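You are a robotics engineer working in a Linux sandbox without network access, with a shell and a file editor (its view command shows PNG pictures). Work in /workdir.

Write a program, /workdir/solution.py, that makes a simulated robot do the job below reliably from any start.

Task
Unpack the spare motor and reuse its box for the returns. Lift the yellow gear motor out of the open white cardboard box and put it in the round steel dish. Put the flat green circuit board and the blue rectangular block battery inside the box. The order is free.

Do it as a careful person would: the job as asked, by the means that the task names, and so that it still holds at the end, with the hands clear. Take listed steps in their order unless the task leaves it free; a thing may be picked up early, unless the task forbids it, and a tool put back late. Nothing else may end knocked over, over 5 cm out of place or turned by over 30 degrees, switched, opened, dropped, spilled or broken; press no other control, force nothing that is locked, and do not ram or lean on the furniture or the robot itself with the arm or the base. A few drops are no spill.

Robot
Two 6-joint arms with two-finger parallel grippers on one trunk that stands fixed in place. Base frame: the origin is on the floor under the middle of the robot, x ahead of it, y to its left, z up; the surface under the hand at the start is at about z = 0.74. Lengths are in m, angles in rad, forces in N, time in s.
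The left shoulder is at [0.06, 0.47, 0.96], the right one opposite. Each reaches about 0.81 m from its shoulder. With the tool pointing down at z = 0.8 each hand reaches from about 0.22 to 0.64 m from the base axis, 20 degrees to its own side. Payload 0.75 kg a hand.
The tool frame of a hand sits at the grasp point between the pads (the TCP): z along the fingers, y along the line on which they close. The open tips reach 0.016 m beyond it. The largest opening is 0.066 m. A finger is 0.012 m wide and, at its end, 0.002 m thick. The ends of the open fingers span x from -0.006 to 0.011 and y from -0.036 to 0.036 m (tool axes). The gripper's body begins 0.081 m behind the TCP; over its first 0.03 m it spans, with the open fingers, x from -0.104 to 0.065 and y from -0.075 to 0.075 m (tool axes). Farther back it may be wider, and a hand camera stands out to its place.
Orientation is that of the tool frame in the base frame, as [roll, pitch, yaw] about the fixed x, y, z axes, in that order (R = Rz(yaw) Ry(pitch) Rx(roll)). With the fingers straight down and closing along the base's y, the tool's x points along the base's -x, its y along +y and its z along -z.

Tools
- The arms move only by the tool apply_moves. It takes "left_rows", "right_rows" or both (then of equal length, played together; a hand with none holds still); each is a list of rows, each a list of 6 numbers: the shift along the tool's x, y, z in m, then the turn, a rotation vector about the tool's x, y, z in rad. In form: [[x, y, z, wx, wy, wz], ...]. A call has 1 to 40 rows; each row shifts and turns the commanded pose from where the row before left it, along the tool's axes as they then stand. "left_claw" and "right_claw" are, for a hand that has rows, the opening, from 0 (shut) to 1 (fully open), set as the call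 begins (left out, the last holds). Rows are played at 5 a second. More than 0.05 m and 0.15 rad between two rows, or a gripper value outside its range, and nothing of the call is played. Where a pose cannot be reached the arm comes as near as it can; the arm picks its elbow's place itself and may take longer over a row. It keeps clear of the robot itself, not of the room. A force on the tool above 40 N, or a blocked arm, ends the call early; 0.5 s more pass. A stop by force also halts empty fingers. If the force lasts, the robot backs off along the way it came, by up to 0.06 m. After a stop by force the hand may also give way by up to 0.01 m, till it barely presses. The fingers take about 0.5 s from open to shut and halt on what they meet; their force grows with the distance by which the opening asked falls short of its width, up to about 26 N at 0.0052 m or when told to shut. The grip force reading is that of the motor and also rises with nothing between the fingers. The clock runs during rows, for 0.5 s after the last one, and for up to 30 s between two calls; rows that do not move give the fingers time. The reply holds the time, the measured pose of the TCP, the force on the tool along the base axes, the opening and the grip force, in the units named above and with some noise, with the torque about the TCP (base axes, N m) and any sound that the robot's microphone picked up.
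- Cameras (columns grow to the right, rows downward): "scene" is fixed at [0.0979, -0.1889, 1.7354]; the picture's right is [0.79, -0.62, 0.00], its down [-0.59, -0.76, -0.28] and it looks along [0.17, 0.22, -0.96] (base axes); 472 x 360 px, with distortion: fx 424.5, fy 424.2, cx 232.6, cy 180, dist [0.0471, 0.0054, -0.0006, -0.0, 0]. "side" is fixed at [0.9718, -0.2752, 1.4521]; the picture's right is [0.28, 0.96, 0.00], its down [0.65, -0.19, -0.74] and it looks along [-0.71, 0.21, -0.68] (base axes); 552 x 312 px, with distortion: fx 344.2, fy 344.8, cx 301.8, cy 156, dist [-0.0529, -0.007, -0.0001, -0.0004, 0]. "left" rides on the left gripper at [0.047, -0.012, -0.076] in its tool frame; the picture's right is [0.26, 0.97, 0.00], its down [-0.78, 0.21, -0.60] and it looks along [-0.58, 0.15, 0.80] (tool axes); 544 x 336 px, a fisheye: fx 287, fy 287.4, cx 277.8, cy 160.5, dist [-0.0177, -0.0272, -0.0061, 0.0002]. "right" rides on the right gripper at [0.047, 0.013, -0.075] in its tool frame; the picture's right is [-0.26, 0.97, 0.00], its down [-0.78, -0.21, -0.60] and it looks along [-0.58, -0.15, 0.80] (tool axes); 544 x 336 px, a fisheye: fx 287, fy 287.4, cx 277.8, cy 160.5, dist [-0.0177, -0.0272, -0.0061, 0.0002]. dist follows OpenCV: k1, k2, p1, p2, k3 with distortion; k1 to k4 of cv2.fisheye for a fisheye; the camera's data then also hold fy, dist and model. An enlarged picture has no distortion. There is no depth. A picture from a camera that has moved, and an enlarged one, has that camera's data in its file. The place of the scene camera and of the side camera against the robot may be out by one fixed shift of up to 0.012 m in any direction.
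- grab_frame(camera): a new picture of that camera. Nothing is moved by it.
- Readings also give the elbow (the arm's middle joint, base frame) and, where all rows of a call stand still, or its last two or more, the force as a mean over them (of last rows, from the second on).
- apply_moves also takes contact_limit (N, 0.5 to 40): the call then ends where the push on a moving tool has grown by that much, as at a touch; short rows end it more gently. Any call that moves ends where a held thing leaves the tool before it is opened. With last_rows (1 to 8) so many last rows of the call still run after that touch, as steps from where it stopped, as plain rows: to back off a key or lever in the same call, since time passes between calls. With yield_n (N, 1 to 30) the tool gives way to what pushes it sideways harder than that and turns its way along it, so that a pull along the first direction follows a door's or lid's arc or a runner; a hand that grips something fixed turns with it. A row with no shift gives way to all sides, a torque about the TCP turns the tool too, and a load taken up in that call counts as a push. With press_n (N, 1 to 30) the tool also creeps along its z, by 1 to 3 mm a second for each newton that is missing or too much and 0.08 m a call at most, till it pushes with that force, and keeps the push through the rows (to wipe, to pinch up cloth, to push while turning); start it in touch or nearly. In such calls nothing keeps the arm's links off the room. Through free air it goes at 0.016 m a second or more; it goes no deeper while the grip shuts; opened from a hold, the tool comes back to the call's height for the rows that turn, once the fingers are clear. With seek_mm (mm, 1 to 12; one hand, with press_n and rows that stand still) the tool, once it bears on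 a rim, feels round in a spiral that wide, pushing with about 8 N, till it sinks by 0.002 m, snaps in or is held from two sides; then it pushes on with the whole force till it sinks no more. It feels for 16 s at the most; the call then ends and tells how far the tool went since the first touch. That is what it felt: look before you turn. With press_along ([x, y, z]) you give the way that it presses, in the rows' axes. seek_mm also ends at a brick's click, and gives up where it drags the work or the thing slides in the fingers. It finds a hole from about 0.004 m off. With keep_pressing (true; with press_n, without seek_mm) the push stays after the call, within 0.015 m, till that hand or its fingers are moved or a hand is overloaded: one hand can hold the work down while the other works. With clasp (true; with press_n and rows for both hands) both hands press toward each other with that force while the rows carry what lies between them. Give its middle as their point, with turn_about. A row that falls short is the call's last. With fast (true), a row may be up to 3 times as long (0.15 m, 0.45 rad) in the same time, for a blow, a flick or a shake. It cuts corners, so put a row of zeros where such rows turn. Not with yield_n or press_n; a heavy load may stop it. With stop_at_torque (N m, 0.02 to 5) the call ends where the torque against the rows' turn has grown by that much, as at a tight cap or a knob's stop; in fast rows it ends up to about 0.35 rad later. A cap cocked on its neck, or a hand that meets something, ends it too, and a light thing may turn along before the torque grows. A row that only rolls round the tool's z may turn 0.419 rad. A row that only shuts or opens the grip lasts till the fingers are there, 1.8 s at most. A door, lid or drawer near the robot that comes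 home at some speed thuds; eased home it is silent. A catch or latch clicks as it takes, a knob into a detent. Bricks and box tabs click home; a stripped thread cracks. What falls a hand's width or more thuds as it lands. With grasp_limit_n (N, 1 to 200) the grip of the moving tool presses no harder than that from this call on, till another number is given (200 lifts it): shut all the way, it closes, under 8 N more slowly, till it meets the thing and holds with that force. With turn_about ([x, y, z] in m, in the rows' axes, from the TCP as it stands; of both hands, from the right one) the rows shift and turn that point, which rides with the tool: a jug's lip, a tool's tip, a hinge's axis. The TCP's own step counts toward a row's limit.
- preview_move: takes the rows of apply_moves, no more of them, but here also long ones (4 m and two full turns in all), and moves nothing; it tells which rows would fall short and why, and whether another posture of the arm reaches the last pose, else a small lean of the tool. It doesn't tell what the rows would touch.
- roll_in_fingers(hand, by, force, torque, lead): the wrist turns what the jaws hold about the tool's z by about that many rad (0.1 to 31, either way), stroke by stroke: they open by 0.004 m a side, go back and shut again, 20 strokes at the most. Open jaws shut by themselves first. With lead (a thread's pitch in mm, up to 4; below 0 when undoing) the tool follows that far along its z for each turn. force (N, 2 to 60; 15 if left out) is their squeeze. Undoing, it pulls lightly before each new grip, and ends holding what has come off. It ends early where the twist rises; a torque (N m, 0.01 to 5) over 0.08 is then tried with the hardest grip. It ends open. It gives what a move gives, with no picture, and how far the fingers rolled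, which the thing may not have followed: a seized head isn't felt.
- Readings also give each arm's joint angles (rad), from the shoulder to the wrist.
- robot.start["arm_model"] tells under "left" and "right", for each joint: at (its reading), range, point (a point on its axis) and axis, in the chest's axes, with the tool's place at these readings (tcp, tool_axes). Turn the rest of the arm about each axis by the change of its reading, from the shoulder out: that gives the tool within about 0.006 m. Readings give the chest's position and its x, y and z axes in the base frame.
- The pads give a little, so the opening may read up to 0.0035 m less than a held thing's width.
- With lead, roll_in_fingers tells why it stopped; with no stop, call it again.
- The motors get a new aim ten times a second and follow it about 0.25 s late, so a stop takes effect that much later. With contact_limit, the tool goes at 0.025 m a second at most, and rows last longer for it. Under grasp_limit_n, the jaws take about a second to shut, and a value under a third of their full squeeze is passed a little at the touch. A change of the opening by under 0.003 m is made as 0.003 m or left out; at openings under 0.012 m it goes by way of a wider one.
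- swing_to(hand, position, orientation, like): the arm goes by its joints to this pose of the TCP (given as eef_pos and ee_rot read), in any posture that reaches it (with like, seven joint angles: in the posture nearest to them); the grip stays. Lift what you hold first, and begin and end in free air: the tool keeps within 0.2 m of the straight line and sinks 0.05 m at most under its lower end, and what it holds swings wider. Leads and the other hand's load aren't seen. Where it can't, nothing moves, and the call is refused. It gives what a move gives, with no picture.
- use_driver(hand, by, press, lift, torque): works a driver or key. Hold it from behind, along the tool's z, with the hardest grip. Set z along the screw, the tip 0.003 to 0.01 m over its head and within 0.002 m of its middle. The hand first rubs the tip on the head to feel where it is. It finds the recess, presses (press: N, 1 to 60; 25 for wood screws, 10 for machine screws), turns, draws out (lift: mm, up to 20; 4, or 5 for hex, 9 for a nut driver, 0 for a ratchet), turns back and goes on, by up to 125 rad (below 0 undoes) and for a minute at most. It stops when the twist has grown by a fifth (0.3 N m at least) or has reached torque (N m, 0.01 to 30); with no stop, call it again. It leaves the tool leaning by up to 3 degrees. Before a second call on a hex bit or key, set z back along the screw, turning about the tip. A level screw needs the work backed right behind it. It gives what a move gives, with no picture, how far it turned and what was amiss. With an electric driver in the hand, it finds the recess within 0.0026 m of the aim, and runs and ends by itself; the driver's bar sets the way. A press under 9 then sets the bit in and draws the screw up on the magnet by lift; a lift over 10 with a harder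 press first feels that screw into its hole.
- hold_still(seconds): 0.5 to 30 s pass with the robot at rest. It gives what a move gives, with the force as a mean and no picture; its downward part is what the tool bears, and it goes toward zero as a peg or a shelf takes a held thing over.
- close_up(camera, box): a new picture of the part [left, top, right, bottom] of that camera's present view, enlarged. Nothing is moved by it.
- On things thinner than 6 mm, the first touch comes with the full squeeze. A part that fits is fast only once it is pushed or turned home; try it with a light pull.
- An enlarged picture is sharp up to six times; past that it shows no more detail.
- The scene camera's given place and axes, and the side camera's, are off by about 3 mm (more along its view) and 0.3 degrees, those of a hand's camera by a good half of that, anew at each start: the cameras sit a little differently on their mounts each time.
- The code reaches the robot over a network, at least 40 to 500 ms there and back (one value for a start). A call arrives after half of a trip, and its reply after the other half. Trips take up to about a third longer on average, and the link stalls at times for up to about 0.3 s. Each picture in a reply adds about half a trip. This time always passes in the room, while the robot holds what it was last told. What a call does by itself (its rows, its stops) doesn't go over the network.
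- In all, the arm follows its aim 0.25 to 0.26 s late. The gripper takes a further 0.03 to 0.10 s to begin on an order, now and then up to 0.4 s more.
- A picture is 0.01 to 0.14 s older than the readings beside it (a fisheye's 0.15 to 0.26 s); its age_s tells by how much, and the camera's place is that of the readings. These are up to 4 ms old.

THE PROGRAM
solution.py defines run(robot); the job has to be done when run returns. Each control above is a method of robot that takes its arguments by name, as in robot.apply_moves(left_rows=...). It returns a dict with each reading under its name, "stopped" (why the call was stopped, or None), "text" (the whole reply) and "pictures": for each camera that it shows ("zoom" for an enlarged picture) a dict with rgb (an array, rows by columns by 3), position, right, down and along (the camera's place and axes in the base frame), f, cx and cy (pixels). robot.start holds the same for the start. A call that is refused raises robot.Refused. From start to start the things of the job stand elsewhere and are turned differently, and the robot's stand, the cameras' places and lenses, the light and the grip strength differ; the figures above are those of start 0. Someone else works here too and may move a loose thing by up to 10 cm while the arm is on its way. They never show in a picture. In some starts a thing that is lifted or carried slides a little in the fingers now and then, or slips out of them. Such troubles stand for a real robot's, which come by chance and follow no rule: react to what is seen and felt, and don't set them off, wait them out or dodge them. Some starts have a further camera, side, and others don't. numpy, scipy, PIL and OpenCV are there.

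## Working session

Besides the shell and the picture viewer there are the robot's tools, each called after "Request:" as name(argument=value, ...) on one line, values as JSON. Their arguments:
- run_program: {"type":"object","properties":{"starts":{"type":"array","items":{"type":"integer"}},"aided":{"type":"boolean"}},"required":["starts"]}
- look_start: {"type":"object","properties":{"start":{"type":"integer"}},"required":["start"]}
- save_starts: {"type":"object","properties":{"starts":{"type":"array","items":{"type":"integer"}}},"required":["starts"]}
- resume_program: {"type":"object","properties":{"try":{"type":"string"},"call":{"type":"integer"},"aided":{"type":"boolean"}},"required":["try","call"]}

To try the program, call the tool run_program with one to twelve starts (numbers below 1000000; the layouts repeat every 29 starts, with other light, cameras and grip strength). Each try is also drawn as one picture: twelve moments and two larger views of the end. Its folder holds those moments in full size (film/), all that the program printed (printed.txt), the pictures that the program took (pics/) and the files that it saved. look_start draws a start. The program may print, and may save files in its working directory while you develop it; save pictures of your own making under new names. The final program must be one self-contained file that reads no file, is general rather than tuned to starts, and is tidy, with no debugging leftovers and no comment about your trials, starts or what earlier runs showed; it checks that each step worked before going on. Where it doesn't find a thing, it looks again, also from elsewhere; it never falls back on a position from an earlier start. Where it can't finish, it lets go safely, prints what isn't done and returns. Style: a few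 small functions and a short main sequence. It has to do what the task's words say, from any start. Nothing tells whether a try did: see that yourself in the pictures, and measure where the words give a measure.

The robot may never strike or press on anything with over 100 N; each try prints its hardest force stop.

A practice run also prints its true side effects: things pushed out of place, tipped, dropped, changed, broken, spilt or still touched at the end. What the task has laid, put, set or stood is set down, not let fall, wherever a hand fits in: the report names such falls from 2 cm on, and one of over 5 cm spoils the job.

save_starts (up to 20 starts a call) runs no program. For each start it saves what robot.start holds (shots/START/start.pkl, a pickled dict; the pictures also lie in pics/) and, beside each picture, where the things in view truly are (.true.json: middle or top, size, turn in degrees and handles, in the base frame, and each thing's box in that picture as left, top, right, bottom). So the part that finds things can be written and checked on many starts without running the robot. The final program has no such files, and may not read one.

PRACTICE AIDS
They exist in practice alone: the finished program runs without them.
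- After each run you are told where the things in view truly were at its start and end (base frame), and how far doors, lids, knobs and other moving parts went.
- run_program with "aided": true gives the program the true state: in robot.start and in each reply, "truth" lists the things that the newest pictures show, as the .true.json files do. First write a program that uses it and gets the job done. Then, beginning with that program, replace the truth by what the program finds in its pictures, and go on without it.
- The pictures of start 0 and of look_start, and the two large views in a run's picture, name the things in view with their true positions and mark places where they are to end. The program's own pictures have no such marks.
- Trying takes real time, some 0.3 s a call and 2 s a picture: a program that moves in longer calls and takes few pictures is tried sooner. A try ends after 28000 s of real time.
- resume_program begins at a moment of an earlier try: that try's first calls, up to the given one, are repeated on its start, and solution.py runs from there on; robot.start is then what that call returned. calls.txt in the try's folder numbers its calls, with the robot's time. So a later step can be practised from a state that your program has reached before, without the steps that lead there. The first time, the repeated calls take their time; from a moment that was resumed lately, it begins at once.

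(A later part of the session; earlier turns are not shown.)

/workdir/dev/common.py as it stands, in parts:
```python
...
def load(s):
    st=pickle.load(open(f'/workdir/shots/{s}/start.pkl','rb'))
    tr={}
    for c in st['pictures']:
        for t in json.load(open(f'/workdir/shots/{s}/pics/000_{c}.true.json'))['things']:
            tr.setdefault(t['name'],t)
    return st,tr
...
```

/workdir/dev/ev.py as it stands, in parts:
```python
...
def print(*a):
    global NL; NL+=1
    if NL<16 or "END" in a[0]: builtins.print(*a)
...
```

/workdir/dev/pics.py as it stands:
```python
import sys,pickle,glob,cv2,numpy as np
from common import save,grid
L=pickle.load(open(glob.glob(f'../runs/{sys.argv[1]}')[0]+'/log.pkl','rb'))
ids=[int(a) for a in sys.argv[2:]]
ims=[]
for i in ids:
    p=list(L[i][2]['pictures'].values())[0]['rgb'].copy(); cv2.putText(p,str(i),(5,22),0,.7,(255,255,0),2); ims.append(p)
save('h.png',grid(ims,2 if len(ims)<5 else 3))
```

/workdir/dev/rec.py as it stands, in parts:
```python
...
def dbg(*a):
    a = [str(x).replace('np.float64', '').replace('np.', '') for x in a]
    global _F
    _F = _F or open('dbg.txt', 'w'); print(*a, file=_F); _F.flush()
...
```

```bash
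cd /workdir/runs; for s in 80 60 64 78 82 84 70 71; do echo "== $s"; grep "DROPPED\|TROUBLE\|gripped\|LIFTED" 025_start$s/dbg.txt | grep -v "test drop" | cut -c1-75 | sed 's/TROUBLE/T/; s/stopped in row . (.* hand): the force.*/FORCE/; s/something is in the hand.s way/blocked/; s/the motor lies otherwise than it did/moved/; s/the motor slipped out of the fingers/slip/; s/the fingers missed the motor/miss/; s/  gripped motor/g/' | tr '\n' ';' | sed 's/DROPPED/\n  DROP/g'; echo; done
```

```text
== 80
g 0.0212;LIFTED 0 0.0212;
  DROP along -4 across -16 z 0.766 askew -55 tilt 0;T 60 moved;T 85 FORCE;g 0.0067;T 114 FORCE;g 0.0081;T 142 miss;T 143 FORCE;T 171 FORCE;T 199 FORCE;T 212 moved;T 229 FORCE;T 258 FORCE;
== 60
g 0.0212;LIFTED 0 0.0212;
  DROP along -19 across -13 z 0.765 askew -60 tilt 20;T 66 moved;T 77 moved;T 80 moved;T 86 moved;T 97 moved;T 99 moved;T 105 moved;T 116 moved;T 118 moved;T 121 moved;T 132 moved;T 134 moved;
== 64
g 0.0211;LIFTED 0 0.0211;
  DROP along -8 across -17 z 0.766 askew -61 tilt 0;g 0.0215;LIFTED 1 0.0215;
  DROP along -21 across -23 z 0.766 askew 3 tilt 93;g 0.0218;LIFTED 2 0.0218;
  DROP along -19 across 21 z 0.764 askew -1 tilt 91;g 0.023;LIFTED 3 0.023;
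  DROP along -20 across -5 z 0.763 askew -1 tilt 95;T 185 blocked;g 0.0238;LIFTED 4 0.0234;T 229 FORCE;LIFTED 4 0.023;T 258 FORCE;LIFTED 4 0.023;T 287 FORCE;LIFTED 4 0.0226;T 315 FORCE;LIFTED 4 0.0226;T 343 FORCE;LIFTED 4 0.0222;T 371 FORCE;LIFTED 4 0.0222;T 400 FORCE;LIFTED 4 0.0222;T 428 FORCE;
== 78
g 0.0213;LIFTED 0 0.0213;
  DROP along -2 across 8 z 0.765 askew 2 tilt 173;g 0.0245;LIFTED 1 0.0245;
  DROP along -5 across 4 z 0.766 askew 54 tilt 107;g 0.0198;LIFTED 2 0.0196;
  DROP along 1 across 8 z 0.765 askew 22 tilt 175;g 0.0264;LIFTED 3 0.0262;
  DROP along -14 across -16 z 0.754 askew 87 tilt 170;g 0.0279;LIFTED 4 0.0277;
== 82
g 0.0266;LIFTED 0 0.0213;
  DROP along 9 across -6 z 0.766 askew 29 tilt 0;g 0.0213;LIFTED 1 0.0213;
  DROP along -10 across 24 z 0.760 askew 87 tilt 149;g 0.0185;T 136 slip;g 0.0;T 175 miss;T 198 moved;T 228 blocked;g 0.0;T 267 miss;T 267 -0.001515151515151519 is not a number from 0 to 1;T 300 the box can't be found;T 331 blocked;
== 84
g 0.0272;LIFTED 0 0.0272;
  DROP along 6 across -5 z 0.766 askew -4 tilt 0;T 66 blocked;g 0.0227;LIFTED 1 0.0227;
  DROP along -1 across -1 z 0.766 askew 39 tilt 0;g 0.0326;T 128 miss;T 149 blocked;g 0.0218;LIFTED 2 0.0218;
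  DROP along 18 across -6 z 0.762 askew 60 tilt 16;T 204 blocked;T 226 blocked;g 0.0253;LIFTED 3 0.0211;
  DROP along 15 across -21 z 0.754 askew -80 tilt 0;g 0.0;T 292 miss;g 0.0227;LIFTED 4 0.0221;T 349 FORCE;
== 70
g 0.0215;LIFTED 0 0.0215;
  DROP along -19 across 11 z 0.758 askew 53 tilt 161;T 73 moved;T 87 moved;g 0.0259;T 108 slip;g 0.0218;LIFTED 1 0.0181;
  DROP along -9 across 11 z 0.759 askew -51 tilt 10;g 0.0259;T 190 slip;g 0.0215;LIFTED 2 0.0215;
  DROP along -18 across 3 z 0.753 askew -84 tilt 175;g 0.0222;LIFTED 3 0.0218;
  DROP along -7 across -7 z 0.753 askew -27 tilt 175;g 0.0274;T 313 slip;g 0.0289;T 350 slip;g 0.0129;T 384 miss;g 0.0;T 422 miss;T 453 the box can't be found;
== 71
g 0.0211;LIFTED 0 0.0211;
  DROP along 1 across -2 z 0.788 askew -15 tilt 84;g 0.0216;LIFTED 1 0.0215;
  DROP along 39 across 7 z 0.756 askew 74 tilt 92;T 116 blocked;T 144 blocked;T 145 FORCE;T 171 blocked;T 201 blocked;T 229 blocked;T 258 blocked;T 289 blocked;T 319 blocked;T 349 FORCE;T 375 blocked;
```

```bash
cd /workdir/runs; awk '/LIFTED 4/{c++} c==1' 025_start64/dbg.txt | cut -c1-170 | grep -v "call .* None\|elsewhere" | head -40; cd ../dev; python3 ev.py 025_start64 | cut -c1-250 | tail -8
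```

```text
LIFTED 4 0.0234
  deliver motor 0.0 ideal 0.0 left lean 9 [-0.0023 -0.0016  0.0346]
      215 left to [0.207 0.244 0.914] miss [ 3.3 -2.9  9.1 -1.9 -0.7 -0. ] [6.0, -11.5, -2.6] 0.023 0.301
   look 216 left True [-0.7  0.8  0.2  0.1  0.1  0.2]
   rim dish 0.42 [ 1.6  0.9 -0. ]
      err dish [5.7 9.4] -2 true [0.311, 0.296, 0.761] -173.0 0
      217 left to [0.293 0.301 0.914] miss [-5.3  1.4  3.7 -0.1 -0.   0. ] [-8.0, 7.0, -0.2] 0.023 0.305
      218 left to [0.293 0.301 0.913] miss [ 0.3 -0.3 -0.2 -0.2  0.1  0.1] [-8.2, 7.0, 0.5] 0.023 0.305
      219 left to [0.295 0.301 0.899] miss [ 3.3 -3.9  4.1 -0.7 -0.5 -0.3] [-0.5, -1.7, 6.6] 0.023 0.299
      220 left to [0.297 0.301 0.886] miss [ 1.7  0.1  0.7 -0.1  0.1  0. ] [0.1, -2.3, 7.2] 0.023 0.295
      221 left to [0.299 0.301 0.872] miss [-0.2  0.8  0.4  0.4 -0.   0.2] [0.9, -0.1, 6.3] 0.023 0.291
      222 left to [0.302 0.302 0.859] miss [ 0.   0.7  0.2 -0.2 -0.2 -0. ] [1.7, -2.0, 7.1] 0.023 0.287
      223 left to [0.304 0.302 0.846] miss [-0.2  0.1 -0.8  0.1  0.  -0.2] [0.8, -1.7, 6.1] 0.023 0.284
      224 left to [0.306 0.302 0.832] miss [-0.7  1.5 -1.3  0.1  0.1 -0.2] [1.5, -2.7, 7.1] 0.023 0.282
      225 left to [0.308 0.303 0.819] miss [-0.8  0.2  0.3  0.  -0.1  0.3] [0.1, 0.1, 5.8] 0.023 0.281
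      226 left to [0.31  0.303 0.805] miss [-0.9  0.2 -0.5  0.3  0.1  0.1] [-3.8, 1.6, 5.9] 0.023 0.28
      227 left to [0.312 0.303 0.792] miss [-0.4 -0.1 -1.7 -0.2  0.4  0. ] [-5.5, 3.1, 5.3] 0.023 0.279
      228 left to [0.314 0.304 0.779] miss [ 2.4 -1.3  6.8 -0.1 -0.7  0. ] [-11.7, 8.1, 26.4] 0.023 0.28
  call 229 stopped in row 3 (left hand): the force on the tool passed its limit at 40 N (the readings are from after the stop); the commanded pose is now the measured one
TROUBLE 229 stopped in row 3 (left hand): the force on the tool passed its limit at 40 N (the readings are from after the stop); the commanded pose is now the measured on
      231 left to [0.319 0.299 0.811] miss [-1.8  0.3 -2.4 -0.3  0.1 -0.6] [2.0, -1.5, -10.1] 0.023 0.284
      232 left to [0.313 0.299 0.845] miss [-0.4  3.1  0.3  0.4  0.1  0.7] [-0.4, 2.4, -10.4] 0.023 0.287
      233 left to [0.307 0.299 0.88 ] miss [ 0.7  0.1 -0.2  0.1 -0.2  0. ] [0.7, 0.7, -9.8] 0.023 0.295
      234 left to [0.301 0.299 0.914] miss [-1.3 -0.4  0.6  0.  -0.2 -0.1] [1.2, -0.6, -9.8] 0.023 0.306
      235 left to [0.24  0.305 0.905] miss [ 2.2 -1.5  4.4 -0.3 -0.4 -0.4] [9.4, -8.1, 0.3] 0.023 0.282
   locate box [((1.0), [0.324, 0.022], None), ((0.29), [0.74, 0.359], None), ((0.23), [0.757, 0.225], None)]
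      err box [0.6 3.1] 0 true [0.323, 0.019, 0.788] 46.0 0
   locate dish [((0.61), [0.314, 0.306], None), ((0.24), [0.753, 0.221], None), ((0.18), [0.135, -0.188], None)]
      err dish [ 3.  10.5] -8 true [0.311, 0.296, 0.761] -173.0 0
  moved box calls 109 110 by 5mm 0deg to [0.325, 0.025, 0.789] 1 hand 43>42mm
  moved motor calls 110 111 by 6mm -1deg to [0.331, -0.011, 0.765] 92 hand 31>27mm
  moved box calls 110 111 by 8mm 1deg to [0.33, 0.019, 0.788] 0 hand 40>45mm
  hold motor@115 w21.8 f33 rel[19. -3. 14.]: 123:[17. -2. 12.] t91 end 126 16s 
  hold motor@153 w23.0 f32 rel[19. -4.  7.]: 160:[19. -6.  8.] t100 end 164 16s 
  moved motor calls 206 207 by 4mm -27deg to [0.311, 0.003, 0.763] 106 hand 28>23mm
  hold motor@209 w23.8 f31 rel[16. -7. 11.]: 215:[13.  5. 14.] t106 220:[13.  2. 15.] t106 235:[ 7.  3. 14.] t98 243:[12.  5. 15.] t104 264:[ 8.  2. 14.] t97 272:[12.  5. 16.] t104 277:[13.  2. 16.] t104 293:[ 7.  3. 15.] t97 301:[11.  6. 15.] t103 3
  END {'motor': ([0.379, 0.16, 0.754], 89), 'board': ([0.612, 0.154, 0.746], 0), 'box': ([0.323, 0.019, 0.788], 0), 'batt': ([0.357, -0.151, 0.764], 0), 'dish': ([0.312, 0.296, 0.761], 0)}
```

View /workdir/runs/025_start64/film.png

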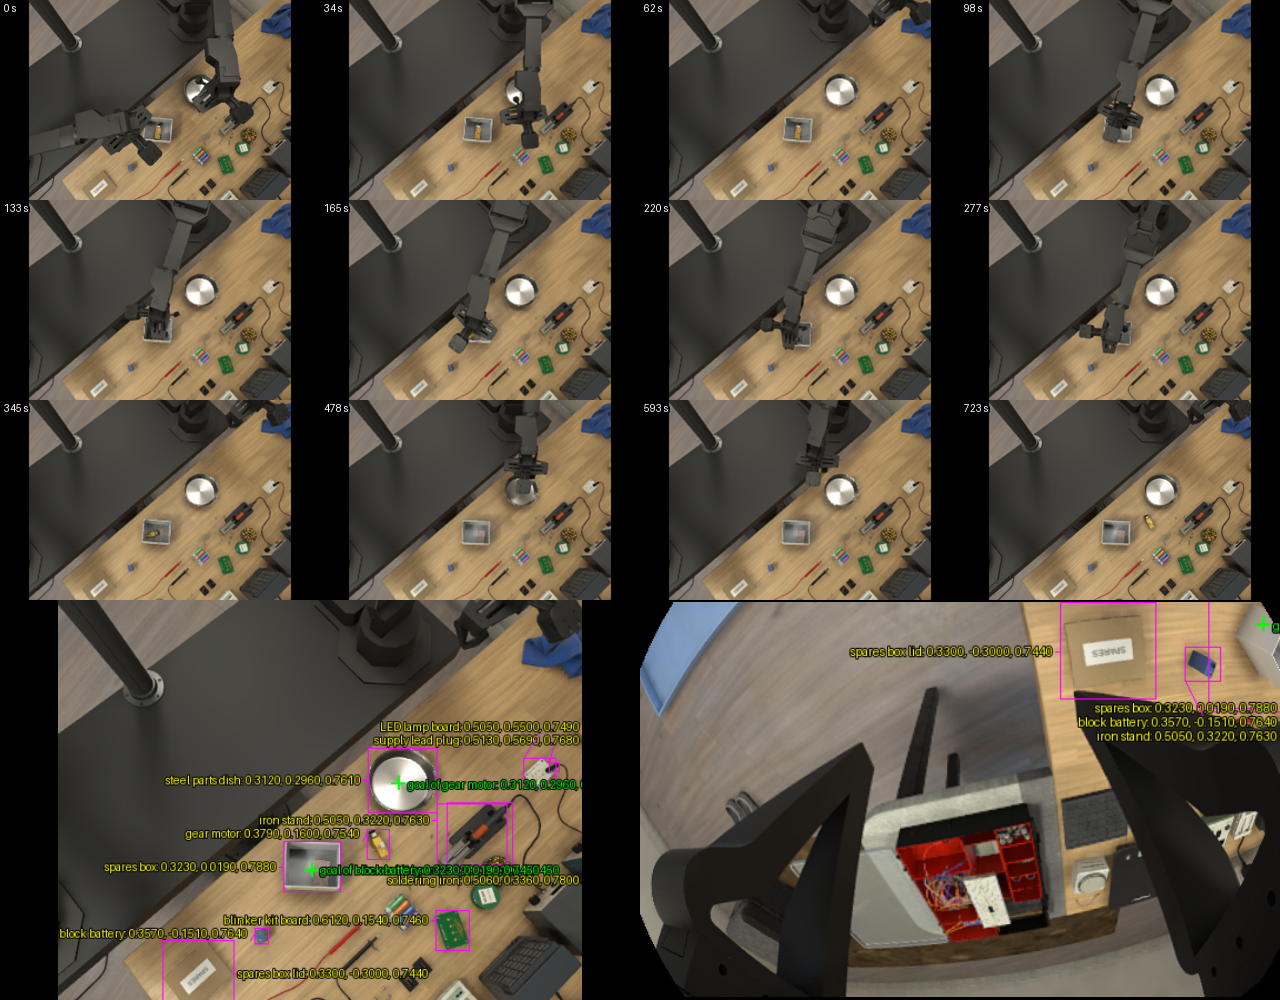

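```bash
cd /workdir/dev; cat > t13.py <<'EOF'
"""last steps of each descent: z miss and z force"""
import sys,re,glob,numpy as np
pat=re.compile(r'\s+(\d+) (left|right) to \[(.*?)\] miss \[(.*?)\] \[(.*?)\] ([\d.]+) ([\d.]+)')
rows=[]
for f in sorted(sum((glob.glob(f'../runs/{p}*/dbg.txt') for p in sys.argv[1:]),[])):
    st=[]; L=open(f).read().split('\n')
    for l in L:
        m=pat.match(l)
        if m:
            s=(int(m[1]),float(m[3].split()[2]),float(m[4].split()[2]),float(m[5].split(',')[2]),float(m[6]),float(m[7]))
            if len(st)>2 and s[1]>st[-1][1]+.012 and st[-1][1]<.82 and st[-1][1]<=st[-2][1]<=st[-3][1]:
                rows.append((f.split('/')[2],kind,st[-4:]))
            st.append(s); kind='down'
        elif 'gripped' in l: kind='pick '+l.split()[1]+' '+l.split()[-1]
        elif 'slack' in l: kind='board'
        elif 'TROUBLE' in l: kind='T '+l[12:30]
print(len(rows))
for r,k,st in rows:
    if max(s[2] for s in st[-2:])>4: print(r,k,st[-1][0],' | '.join('%.3f %+.1f %.0fN'%s[1:4] for s in st),st[-1][5])
EOF
python3 t13.py 020 021 022 023
```

```text
306
020_start10 down 58 0.807 +1.7 9N | 0.793 -0.2 7N | 0.780 +5.4 19N | 0.776 +7.8 29N 0.39
020_start10 pick circuit 0.0488 77 0.783 -0.6 6N | 0.772 -0.4 5N | 0.761 +4.3 8N | 0.757 +7.7 12N 0.542
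020_start11 down 57 0.807 -0.6 6N | 0.793 +0.6 7N | 0.780 +3.1 20N | 0.776 +6.2 32N 0.291
020_start5 pick circuit 0.049 83 0.780 +1.5 5N | 0.770 +0.9 5N | 0.761 +0.6 9N | 0.757 +4.8 12N 0.577
020_start5 down 104 0.813 -3.7 3N | 0.799 -0.8 4N | 0.786 +5.2 8N | 0.782 +4.8 8N 0.546
020_start6 down 98 0.802 +1.0 4N | 0.788 -1.1 4N | 0.775 +4.1 7N | 0.771 +4.0 8N 0.5
020_start7 T he circuit board d 80 0.909 +0.2 -2N | 0.905 +13.6 2N | 0.905 +7.4 4N | 0.796 -2.6 5N 0.549
020_start8 T he circuit board l 71 0.904 +5.1 -3N | 1.080 -3.3 -8N | 0.905 +4.6 3N | 0.796 +1.4 5N 0.536
021_start17 down 71 0.806 -0.8 5N | 0.793 +0.4 3N | 0.780 +0.9 5N | 0.776 +4.5 6N 0.572
021_start17 pick circuit 0.0491 110 0.781 -0.7 6N | 0.771 +0.2 6N | 0.760 +0.2 6N | 0.756 +4.1 9N 0.577
021_start20 pick circuit 0.0491 81 0.781 -0.5 4N | 0.771 +0.2 4N | 0.760 +0.9 5N | 0.756 +4.9 8N 0.568
021_start20 down 146 0.821 -0.4 6N | 0.808 -0.6 6N | 0.795 +5.7 14N | 0.791 +9.3 24N 0.433
021_start21 down 59 0.805 +0.5 4N | 0.792 -0.3 4N | 0.779 +0.8 3N | 0.775 +4.1 6N 0.571
021_start21 T topped in row 1 (r 78 0.781 +6.1 8N | 0.771 -1.4 8N | 0.760 +0.2 10N | 0.756 +4.1 15N 0.565
021_start21 pick circuit 0.0488 112 0.780 -0.0 4N | 0.770 +0.3 5N | 0.760 +1.0 6N | 0.756 +4.4 11N 0.565
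021_start23 T omething is in the 83 0.781 +1.4 8N | 0.771 +10.5 11N | 0.771 +10.2 16N | 0.771 +10.3 18N 0.558
021_start23 T stopped in row 2 ( 112 0.773 +13.6 6N | 0.773 +7.6 9N | 0.773 +6.7 12N | 0.759 +20.6 22N 0.577
021_start24 down 94 0.791 +2.0 8N | 0.777 +7.2 18N | 0.777 +6.4 23N | 0.773 +10.1 31N 0.421
021_start24 T stopped in row 2 ( 161 0.819 -0.3 4N | 0.806 +3.5 9N | 0.793 +10.7 22N | 0.793 +10.2 30N 0.438
021_start24 T stopped in row 1 ( 194 0.806 +3.0 10N | 0.793 +10.5 25N | 0.793 +10.0 33N | 0.793 +9.7 39N 0.44
021_start25 pick motor 0.0246 76 0.795 +0.3 4N | 0.781 +6.5 12N | 0.781 +4.3 17N | 0.777 +6.7 23N 0.444
021_start28 pick circuit 0.0487 119 0.782 -1.2 4N | 0.771 -0.3 5N | 0.760 +1.2 5N | 0.756 +4.6 10N 0.565
022_start0 down 59 0.806 +0.1 2N | 0.792 -0.7 3N | 0.779 +1.1 5N | 0.775 +4.9 6N 0.562
022_start12 down 60 0.777 +3.6 5N | 0.766 +10.5 10N | 0.766 +1.3 10N | 0.762 +5.2 14N 0.576
022_start12 T the circuit board  114 0.904 +6.8 1N | 1.080 +2.8 3N | 0.905 +6.8 -3N | 0.795 +0.9 3N 0.54
022_start12 pick circuit 0.0486 150 0.780 -0.1 3N | 0.770 -0.1 6N | 0.760 +1.7 8N | 0.756 +5.7 11N 0.564
022_start2 down 59 0.806 -0.5 3N | 0.793 -0.5 4N | 0.779 +3.2 6N | 0.775 +6.8 9N 0.58
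022_start21 pick circuit 0.0488 104 0.781 -0.4 4N | 0.770 +2.0 5N | 0.760 +2.5 5N | 0.756 +4.2 10N 0.577
022_start23 T topped in row 3 (r 74 1.080 +3.4 1N | 0.905 +7.6 -4N | 0.796 +14.8 12N | 0.796 +14.3 19N 0.549
022_start23 T stopped in row 2 ( 102 0.779 +9.9 5N | 0.779 +3.4 10N | 0.769 +12.7 16N | 0.769 +12.3 24N 0.575
022_start24 pick circuit 0.0489 82 0.788 -0.0 4N | 0.774 -0.3 6N | 0.760 +1.1 7N | 0.756 +5.5 10N 0.563
022_start4 down 59 0.805 -1.1 4N | 0.792 -1.5 3N | 0.779 +1.4 3N | 0.775 +4.3 5N 0.559
022_start4 pick circuit 0.049 133 0.781 -0.2 6N | 0.771 -0.1 6N | 0.760 +0.4 8N | 0.756 +4.3 9N 0.577
023_start70 T he motor doesn't s 71 0.878 +0.9 -9N | 1.080 -6.7 -10N | 0.904 -3.3 -4N | 0.808 +6.3 5N 0.558
023_start71 T he motor lies othe 63 0.878 -1.6 -8N | 1.080 -3.0 -5N | 0.903 +2.0 -3N | 0.807 +4.2 6N 0.465
023_start71 pick circuit 0.0488 148 0.781 -0.8 4N | 0.770 +0.2 4N | 0.760 +4.2 6N | 0.756 +3.9 10N 0.561
023_start72 pick circuit 0.0493 141 0.784 +0.4 4N | 0.772 -0.2 7N | 0.761 +0.1 8N | 0.757 +4.2 10N 0.577
023_start72 down 158 0.793 +0.5 6N | 0.779 +0.4 7N | 0.765 +6.9 18N | 0.761 +10.8 25N 0.364
023_start73 pick circuit 0.0489 89 0.782 +2.3 5N | 0.771 +0.9 6N | 0.760 +1.1 5N | 0.756 +4.8 10N 0.562
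023_start81 T he circuit board l 74 0.905 +1.3 -1N | 1.080 +3.1 -1N | 0.905 +7.1 1N | 0.796 -0.3 5N 0.506
023_start84 pick motor 0.0272 92 0.791 +0.2 2N | 0.779 +0.4 5N | 0.766 +5.0 10N | 0.762 +8.4 16N 0.564
```

```bash
cd /workdir/dev; cat > t14.py <<'EOF'
"""per call: hand, width, asked, force, box and motor truth"""
import sys,pickle,glob,numpy as np
L=pickle.load(open(f'../runs/{sys.argv[1]}/log.pkl','rb'))
N={'gear motor':'m','spares box':'box'}
def box(i):
    return next((t for t in L[i][2].get('truth',[]) if t['name']=='spares box'),None)
if len(sys.argv)==2:
    z=[(i,box(i)['centre'][2]) for i in range(len(L)) if box(i)]
    print('box lifted at',[i for (i,a),(j,b) in zip(z[1:],z) if a>.793>=b]); sys.exit()
for i in range(int(sys.argv[2]),int(sys.argv[3])):
    n,k,o=L[i]
    if n!='apply_moves': continue
    s='left' if 'left_rows' in k else 'right'
    tr={N[t['name']]:t for t in o.get('truth',[]) if t['name'] in N}
    print(i,np.round(o[s+'_eef_pos'],3),'w%.1f'%(o[s+'_grip_width']*1e3),'ask%.1f'%(k[s+'_claw']*66) if s+'_claw' in k else '','sq%.0f fz%.0f'%(o[s+'_finger_force'],o[s+'_ft_force'][2]),' '.join('%s%s y%.0f t%s'%(m,t['centre'],t['yaw'],t['tilt']) for m,t in tr.items()),'STOP' if o['stopped'] else '')
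EOF
for s in 80 82 70 71; do python3 t14.py 025_start$s; done
```

```text
box lifted at [261]
box lifted at [269]
box lifted at [109, 424]
box lifted at []
```

```bash
cd /workdir/dev; python3 t14.py 025_start80 252 264; echo; python3 t14.py 025_start82 262 271; echo;  python3 t14.py 025_start70 101 112; echo; python3 t14.py 025_start70 417 426; echo; python3 t14.py 025_start71 112 119
```

```text
252 [0.296 0.113 0.829] w30.7  sq0 fz7 m[0.282, 0.1, 0.766] y-132 t0 box[0.282, 0.133, 0.788] y-30 t0 
253 [0.295 0.108 0.814] w30.7  sq0 fz7 m[0.282, 0.1, 0.766] y-132 t0 box[0.282, 0.133, 0.788] y-30 t0 
254 [0.291 0.108 0.8  ] w30.4  sq0 fz6 m[0.282, 0.1, 0.766] y-132 t1 box[0.282, 0.133, 0.789] y-30 t1 
255 [0.292 0.103 0.786] w30.4  sq0 fz5 m[0.28, 0.095, 0.766] y-132 t0 box[0.28, 0.128, 0.789] y-30 t0 
256 [0.292 0.099 0.78 ] w29.0  sq0 fz15 m[0.28, 0.091, 0.763] y-132 t1 box[0.279, 0.125, 0.788] y-30 t0 
257 [0.292 0.095 0.778] w28.4  sq0 fz25 m[0.281, 0.088, 0.762] y-132 t3 box[0.28, 0.122, 0.788] y-30 t0 
258 [0.292 0.093 0.778] w10.4 ask0.0 sq33 fz4 m[0.28, 0.087, 0.759] y-130 t0 box[0.279, 0.121, 0.788] y-30 t0 STOP
259 [0.293 0.093 0.779] w28.4 ask30.0 sq0 fz2 m[0.279, 0.088, 0.763] y-131 t1 box[0.279, 0.121, 0.788] y-30 t0 
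260 [0.293 0.092 0.78 ] w29.0  sq0 fz-10 m[0.279, 0.087, 0.764] y-131 t1 box[0.279, 0.12, 0.789] y-30 t0 
261 [0.292 0.093 0.802] w29.3  sq0 fz-11 m[0.278, 0.088, 0.786] y-131 t1 box[0.278, 0.121, 0.809] y-30 t1 
262 [0.295 0.103 0.842] w29.3  sq0 fz-11 m[0.28, 0.098, 0.825] y-131 t1 box[0.28, 0.13, 0.848] y-30 t1 
263 [0.3   0.115 0.88 ] w29.6  sq0 fz-11 m[0.285, 0.109, 0.864] y-131 t1 box[0.285, 0.142, 0.886] y-30 t1 

262 [ 0.299 -0.152  0.801] w30.4  sq0 fz6 m[0.303, -0.16, 0.756] y-84 t88 box[0.282, -0.133, 0.789] y-174 t1 
263 [ 0.3   -0.155  0.788] w30.4  sq0 fz5 m[0.303, -0.165, 0.756] y-84 t89 box[0.283, -0.137, 0.789] y-174 t0 
264 [ 0.302 -0.156  0.782] w29.4  sq0 fz16 m[0.304, -0.166, 0.756] y-83 t89 box[0.283, -0.138, 0.788] y-174 t0 
265 [ 0.302 -0.156  0.781] w29.4  sq0 fz31 m[0.304, -0.165, 0.756] y-83 t89 box[0.283, -0.138, 0.788] y-174 t0 
266 [ 0.308 -0.159  0.78 ] w0.0 ask0.0 sq20 fz24 m[0.307, -0.158, 0.756] y-138 t90 box[0.288, -0.13, 0.788] y-174 t0 
267 [ 0.308 -0.158  0.78 ] w4.9 ask31.0 sq0 fz25 m[0.307, -0.158, 0.756] y-98 t89 box[0.288, -0.13, 0.788] y-174 t0 
268 [ 0.307 -0.158  0.78 ] w29.0  sq0 fz5 m[0.308, -0.17, 0.757] y-82 t89 box[0.289, -0.14, 0.789] y-176 t1 
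269 [ 0.305 -0.162  0.792] w29.7  sq0 fz-9 m[0.305, -0.176, 0.769] y77 t92 box[0.287, -0.146, 0.8] y-175 t2 
270 [ 0.306 -0.162  0.803] w29.7  sq0 fz-11 m[0.306, -0.176, 0.78] y93 t91 box[0.288, -0.146, 0.812] y-175 t2 

101 [ 0.419 -0.102  0.816] w31.1  sq0 fz5 m[0.409, -0.103, 0.758] y160 t161 box[0.414, -0.082, 0.788] y107 t0 
102 [ 0.415 -0.106  0.798] w31.1  sq0 fz4 m[0.409, -0.103, 0.758] y160 t161 box[0.414, -0.082, 0.788] y107 t0 
103 [ 0.415 -0.105  0.789] w31.1  sq0 fz5 m[0.409, -0.103, 0.758] y160 t161 box[0.414, -0.082, 0.788] y107 t0 
104 [ 0.413 -0.107  0.777] w31.1  sq0 fz8 m[0.41, -0.103, 0.757] y159 t164 box[0.414, -0.082, 0.788] y107 t0 
105 [ 0.414 -0.106  0.776] w31.1  sq0 fz14 m[0.41, -0.102, 0.756] y159 t166 box[0.414, -0.082, 0.788] y107 t0 
106 [ 0.413 -0.106  0.776] w25.9 ask0.0 sq23 fz16 m[0.409, -0.099, 0.755] y169 t168 box[0.414, -0.082, 0.788] y107 t0 
107 [ 0.413 -0.105  0.78 ] w13.7  sq16 fz6 m[0.405, -0.097, 0.755] y174 t161 box[0.414, -0.082, 0.788] y107 t0 
108 [ 0.414 -0.106  0.781] w0.0  sq18 fz1 m[0.394, -0.095, 0.758] y-174 t162 box[0.414, -0.082, 0.788] y107 t0 STOP
109 [ 0.415 -0.106  0.781] w26.6 ask30.0 sq0 fz0 m[0.38, -0.098, 0.766] y-169 t165 box[0.407, -0.086, 0.794] y106 t7 
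110 [ 0.414 -0.106  0.782] w21.5 ask21.6 sq0 fz-1 m[0.385, -0.097, 0.76] y-172 t159 box[0.408, -0.085, 0.79] y106 t1 
111 [ 0.416 -0.105  0.787] w21.8  sq0 fz-8 m[0.389, -0.096, 0.757] y-172 t154 box[0.41, -0.085, 0.788] y106 t0 

417 [ 0.43  -0.083  0.805] w31.1  sq0 fz3 m[0.443, -0.096, 0.754] y-152 t138 box[0.418, -0.084, 0.788] y105 t0 
418 [ 0.432 -0.082  0.788] w31.1  sq0 fz4 m[0.445, -0.095, 0.754] y-153 t142 box[0.42, -0.083, 0.788] y104 t0 
419 [ 0.436 -0.08   0.778] w30.0  sq0 fz8 m[0.453, -0.093, 0.753] y-160 t175 box[0.424, -0.082, 0.788] y104 t0 
420 [ 0.439 -0.078  0.778] w29.6  sq0 fz14 m[0.455, -0.091, 0.753] y-160 t177 box[0.426, -0.08, 0.788] y104 t0 
421 [ 0.441 -0.076  0.779] w0.0 ask0.0 sq17 fz10 m[0.456, -0.091, 0.753] y-160 t155 box[0.426, -0.08, 0.788] y104 t0 
422 [ 0.442 -0.076  0.778] w29.2 ask31.0 sq0 fz8 m[0.46, -0.089, 0.753] y-165 t175 box[0.429, -0.08, 0.789] y104 t0 
423 [ 0.442 -0.076  0.778] w29.2  sq0 fz-5 m[0.46, -0.09, 0.753] y-165 t175 box[0.428, -0.08, 0.788] y104 t0 
424 [ 0.44  -0.079  0.795] w29.6  sq0 fz-8 m[0.458, -0.092, 0.769] y-165 t175 box[0.427, -0.082, 0.804] y104 t0 
425 [ 0.436 -0.081  0.842] w29.6  sq0 fz-6 m[0.454, -0.093, 0.816] y-165 t174 box[0.422, -0.083, 0.851] y104 t1 

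112 [ 0.331 -0.108  0.816] w43.0  sq0 fz3 m[0.356, -0.115, 0.756] y-147 t92 box[0.322, -0.095, 0.788] y-41 t0 
113 [ 0.334 -0.113  0.804] w43.0  sq0 fz3 m[0.356, -0.115, 0.756] y-147 t92 box[0.322, -0.095, 0.788] y-41 t0 
114 [ 0.336 -0.117  0.791] w43.0  sq0 fz7 m[0.357, -0.117, 0.756] y-150 t93 box[0.323, -0.097, 0.788] y-41 t0 
115 [ 0.342 -0.127  0.791] w42.8  sq0 fz12 m[0.362, -0.125, 0.756] y-140 t91 box[0.328, -0.105, 0.788] y-41 t0 
116 [ 0.342 -0.128  0.791] w42.4  sq0 fz20 m[0.362, -0.125, 0.756] y-133 t90 box[0.328, -0.105, 0.787] y-41 t1 
117 [ 0.342 -0.128  0.791] w42.8  sq0 fz9 m[0.362, -0.125, 0.756] y-133 t90 box[0.328, -0.106, 0.788] y-41 t0 
118 [ 0.34  -0.122  0.79 ] w43.0  sq0 fz-6 m[0.362, -0.126, 0.756] y-135 t90 box[0.328, -0.105, 0.788] y-41 t0 
```

```bash
cd /workdir/dev; awk '/DROPPED/{c++} c==1' ../runs/025_start60/dbg.txt | grep "locate motor\|err motor\|ways\|grasp\|TROUBLE\|look" | cut -c1-140 | head -34; python3 pics.py 025_start60 65 66 76 77 2>&1 | tail -1
```

```text
TROUBLE 52 test drop
   locate motor [((0.68), [0.344, -0.127], 'box')]
      err motor [4.9 1.3] -8 true [0.347, -0.114, 0.765] -22.0 20
ways motor [((2.5), 'right', 0), ((3.4), 'right', 0), ((12.6), 'left', 0), ((12.8), 'left', 0)]
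   look 64 right True [-0.2  0.1 -0.2 -0.   0.   0. ]
   locate motor [((0.48), [0.353, -0.112], 'box')]
      err motor [  1.1 -10.8] 0 true [0.347, -0.114, 0.765] -22.0 20
  grasp 1.9 [0.0038 0.0012 0.0172]
   look 66 right True [ 0.2  0.   0.1  0.  -0.   0. ]
   locate motor [((0.43), [0.362, -0.121], 'box')]
      err motor [0.2 1.8] -8 true [0.347, -0.114, 0.765] -22.0 20
  grasp 2.7 [0.0035 0.0018 0.0173]
TROUBLE 66 the motor lies otherwise than it did
   locate motor [((0.67), [0.343, -0.127], 'box')]
      err motor [5.2 1. ] -9 true [0.347, -0.114, 0.765] -22.0 20
ways motor [((3.3), 'right', 0), ((5.6), 'right', 0), ((12.7), 'left', 0), ((12.9), 'left', 0)]
   look 77 right True [ 0.4 -0.1  0.3 -0.  -0.1 -0. ]
   locate motor [((0.56), [0.346, -0.124], 'box')]
      err motor [2.8 6.3] 9 true [0.347, -0.114, 0.765] -22.0 20
  grasp 0.9 [ 0.0008 -0.0032  0.0169]
TROUBLE 77 the motor lies otherwise than it did
ways motor [((3.7), 'right', 0), ((6.4), 'right', 0), ((13.9), 'left', 0), ((26.1), 'left', 0)]
   look 80 right True [-0.1  0.8 -0.2 -0.   0.1  0.1]
   locate motor [((0.84), [0.345, -0.128], 'box')]
      err motor [3.3 1.9] 3 true [0.347, -0.114, 0.765] -22.0 20
  grasp 1.0 [-0.0013  0.0024  0.0164]
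TROUBLE 80 the motor lies otherwise than it did
ways motor [((6.1), 'right', 0), ((6.7), 'right', 0), ((12.4), 'left', 0), ((12.6), 'left', 0)]
   look 83 right True [-0.4 -0.5  0.2  0.   0.  -0. ]
   locate motor [((0.48), [0.356, -0.107], 'box')]
      err motor [-0.2 -6.5] -13 true [0.347, -0.114, 0.765] -22.0 20
  grasp 0.7 [0.0032 0.0015 0.0169]
   look 86 right True [ 0.2 -0.1 -0.1  0.  -0.  -0. ]
   locate motor [((0.49), [0.362, -0.121], 'box')]
IndexError: list index out of range
```

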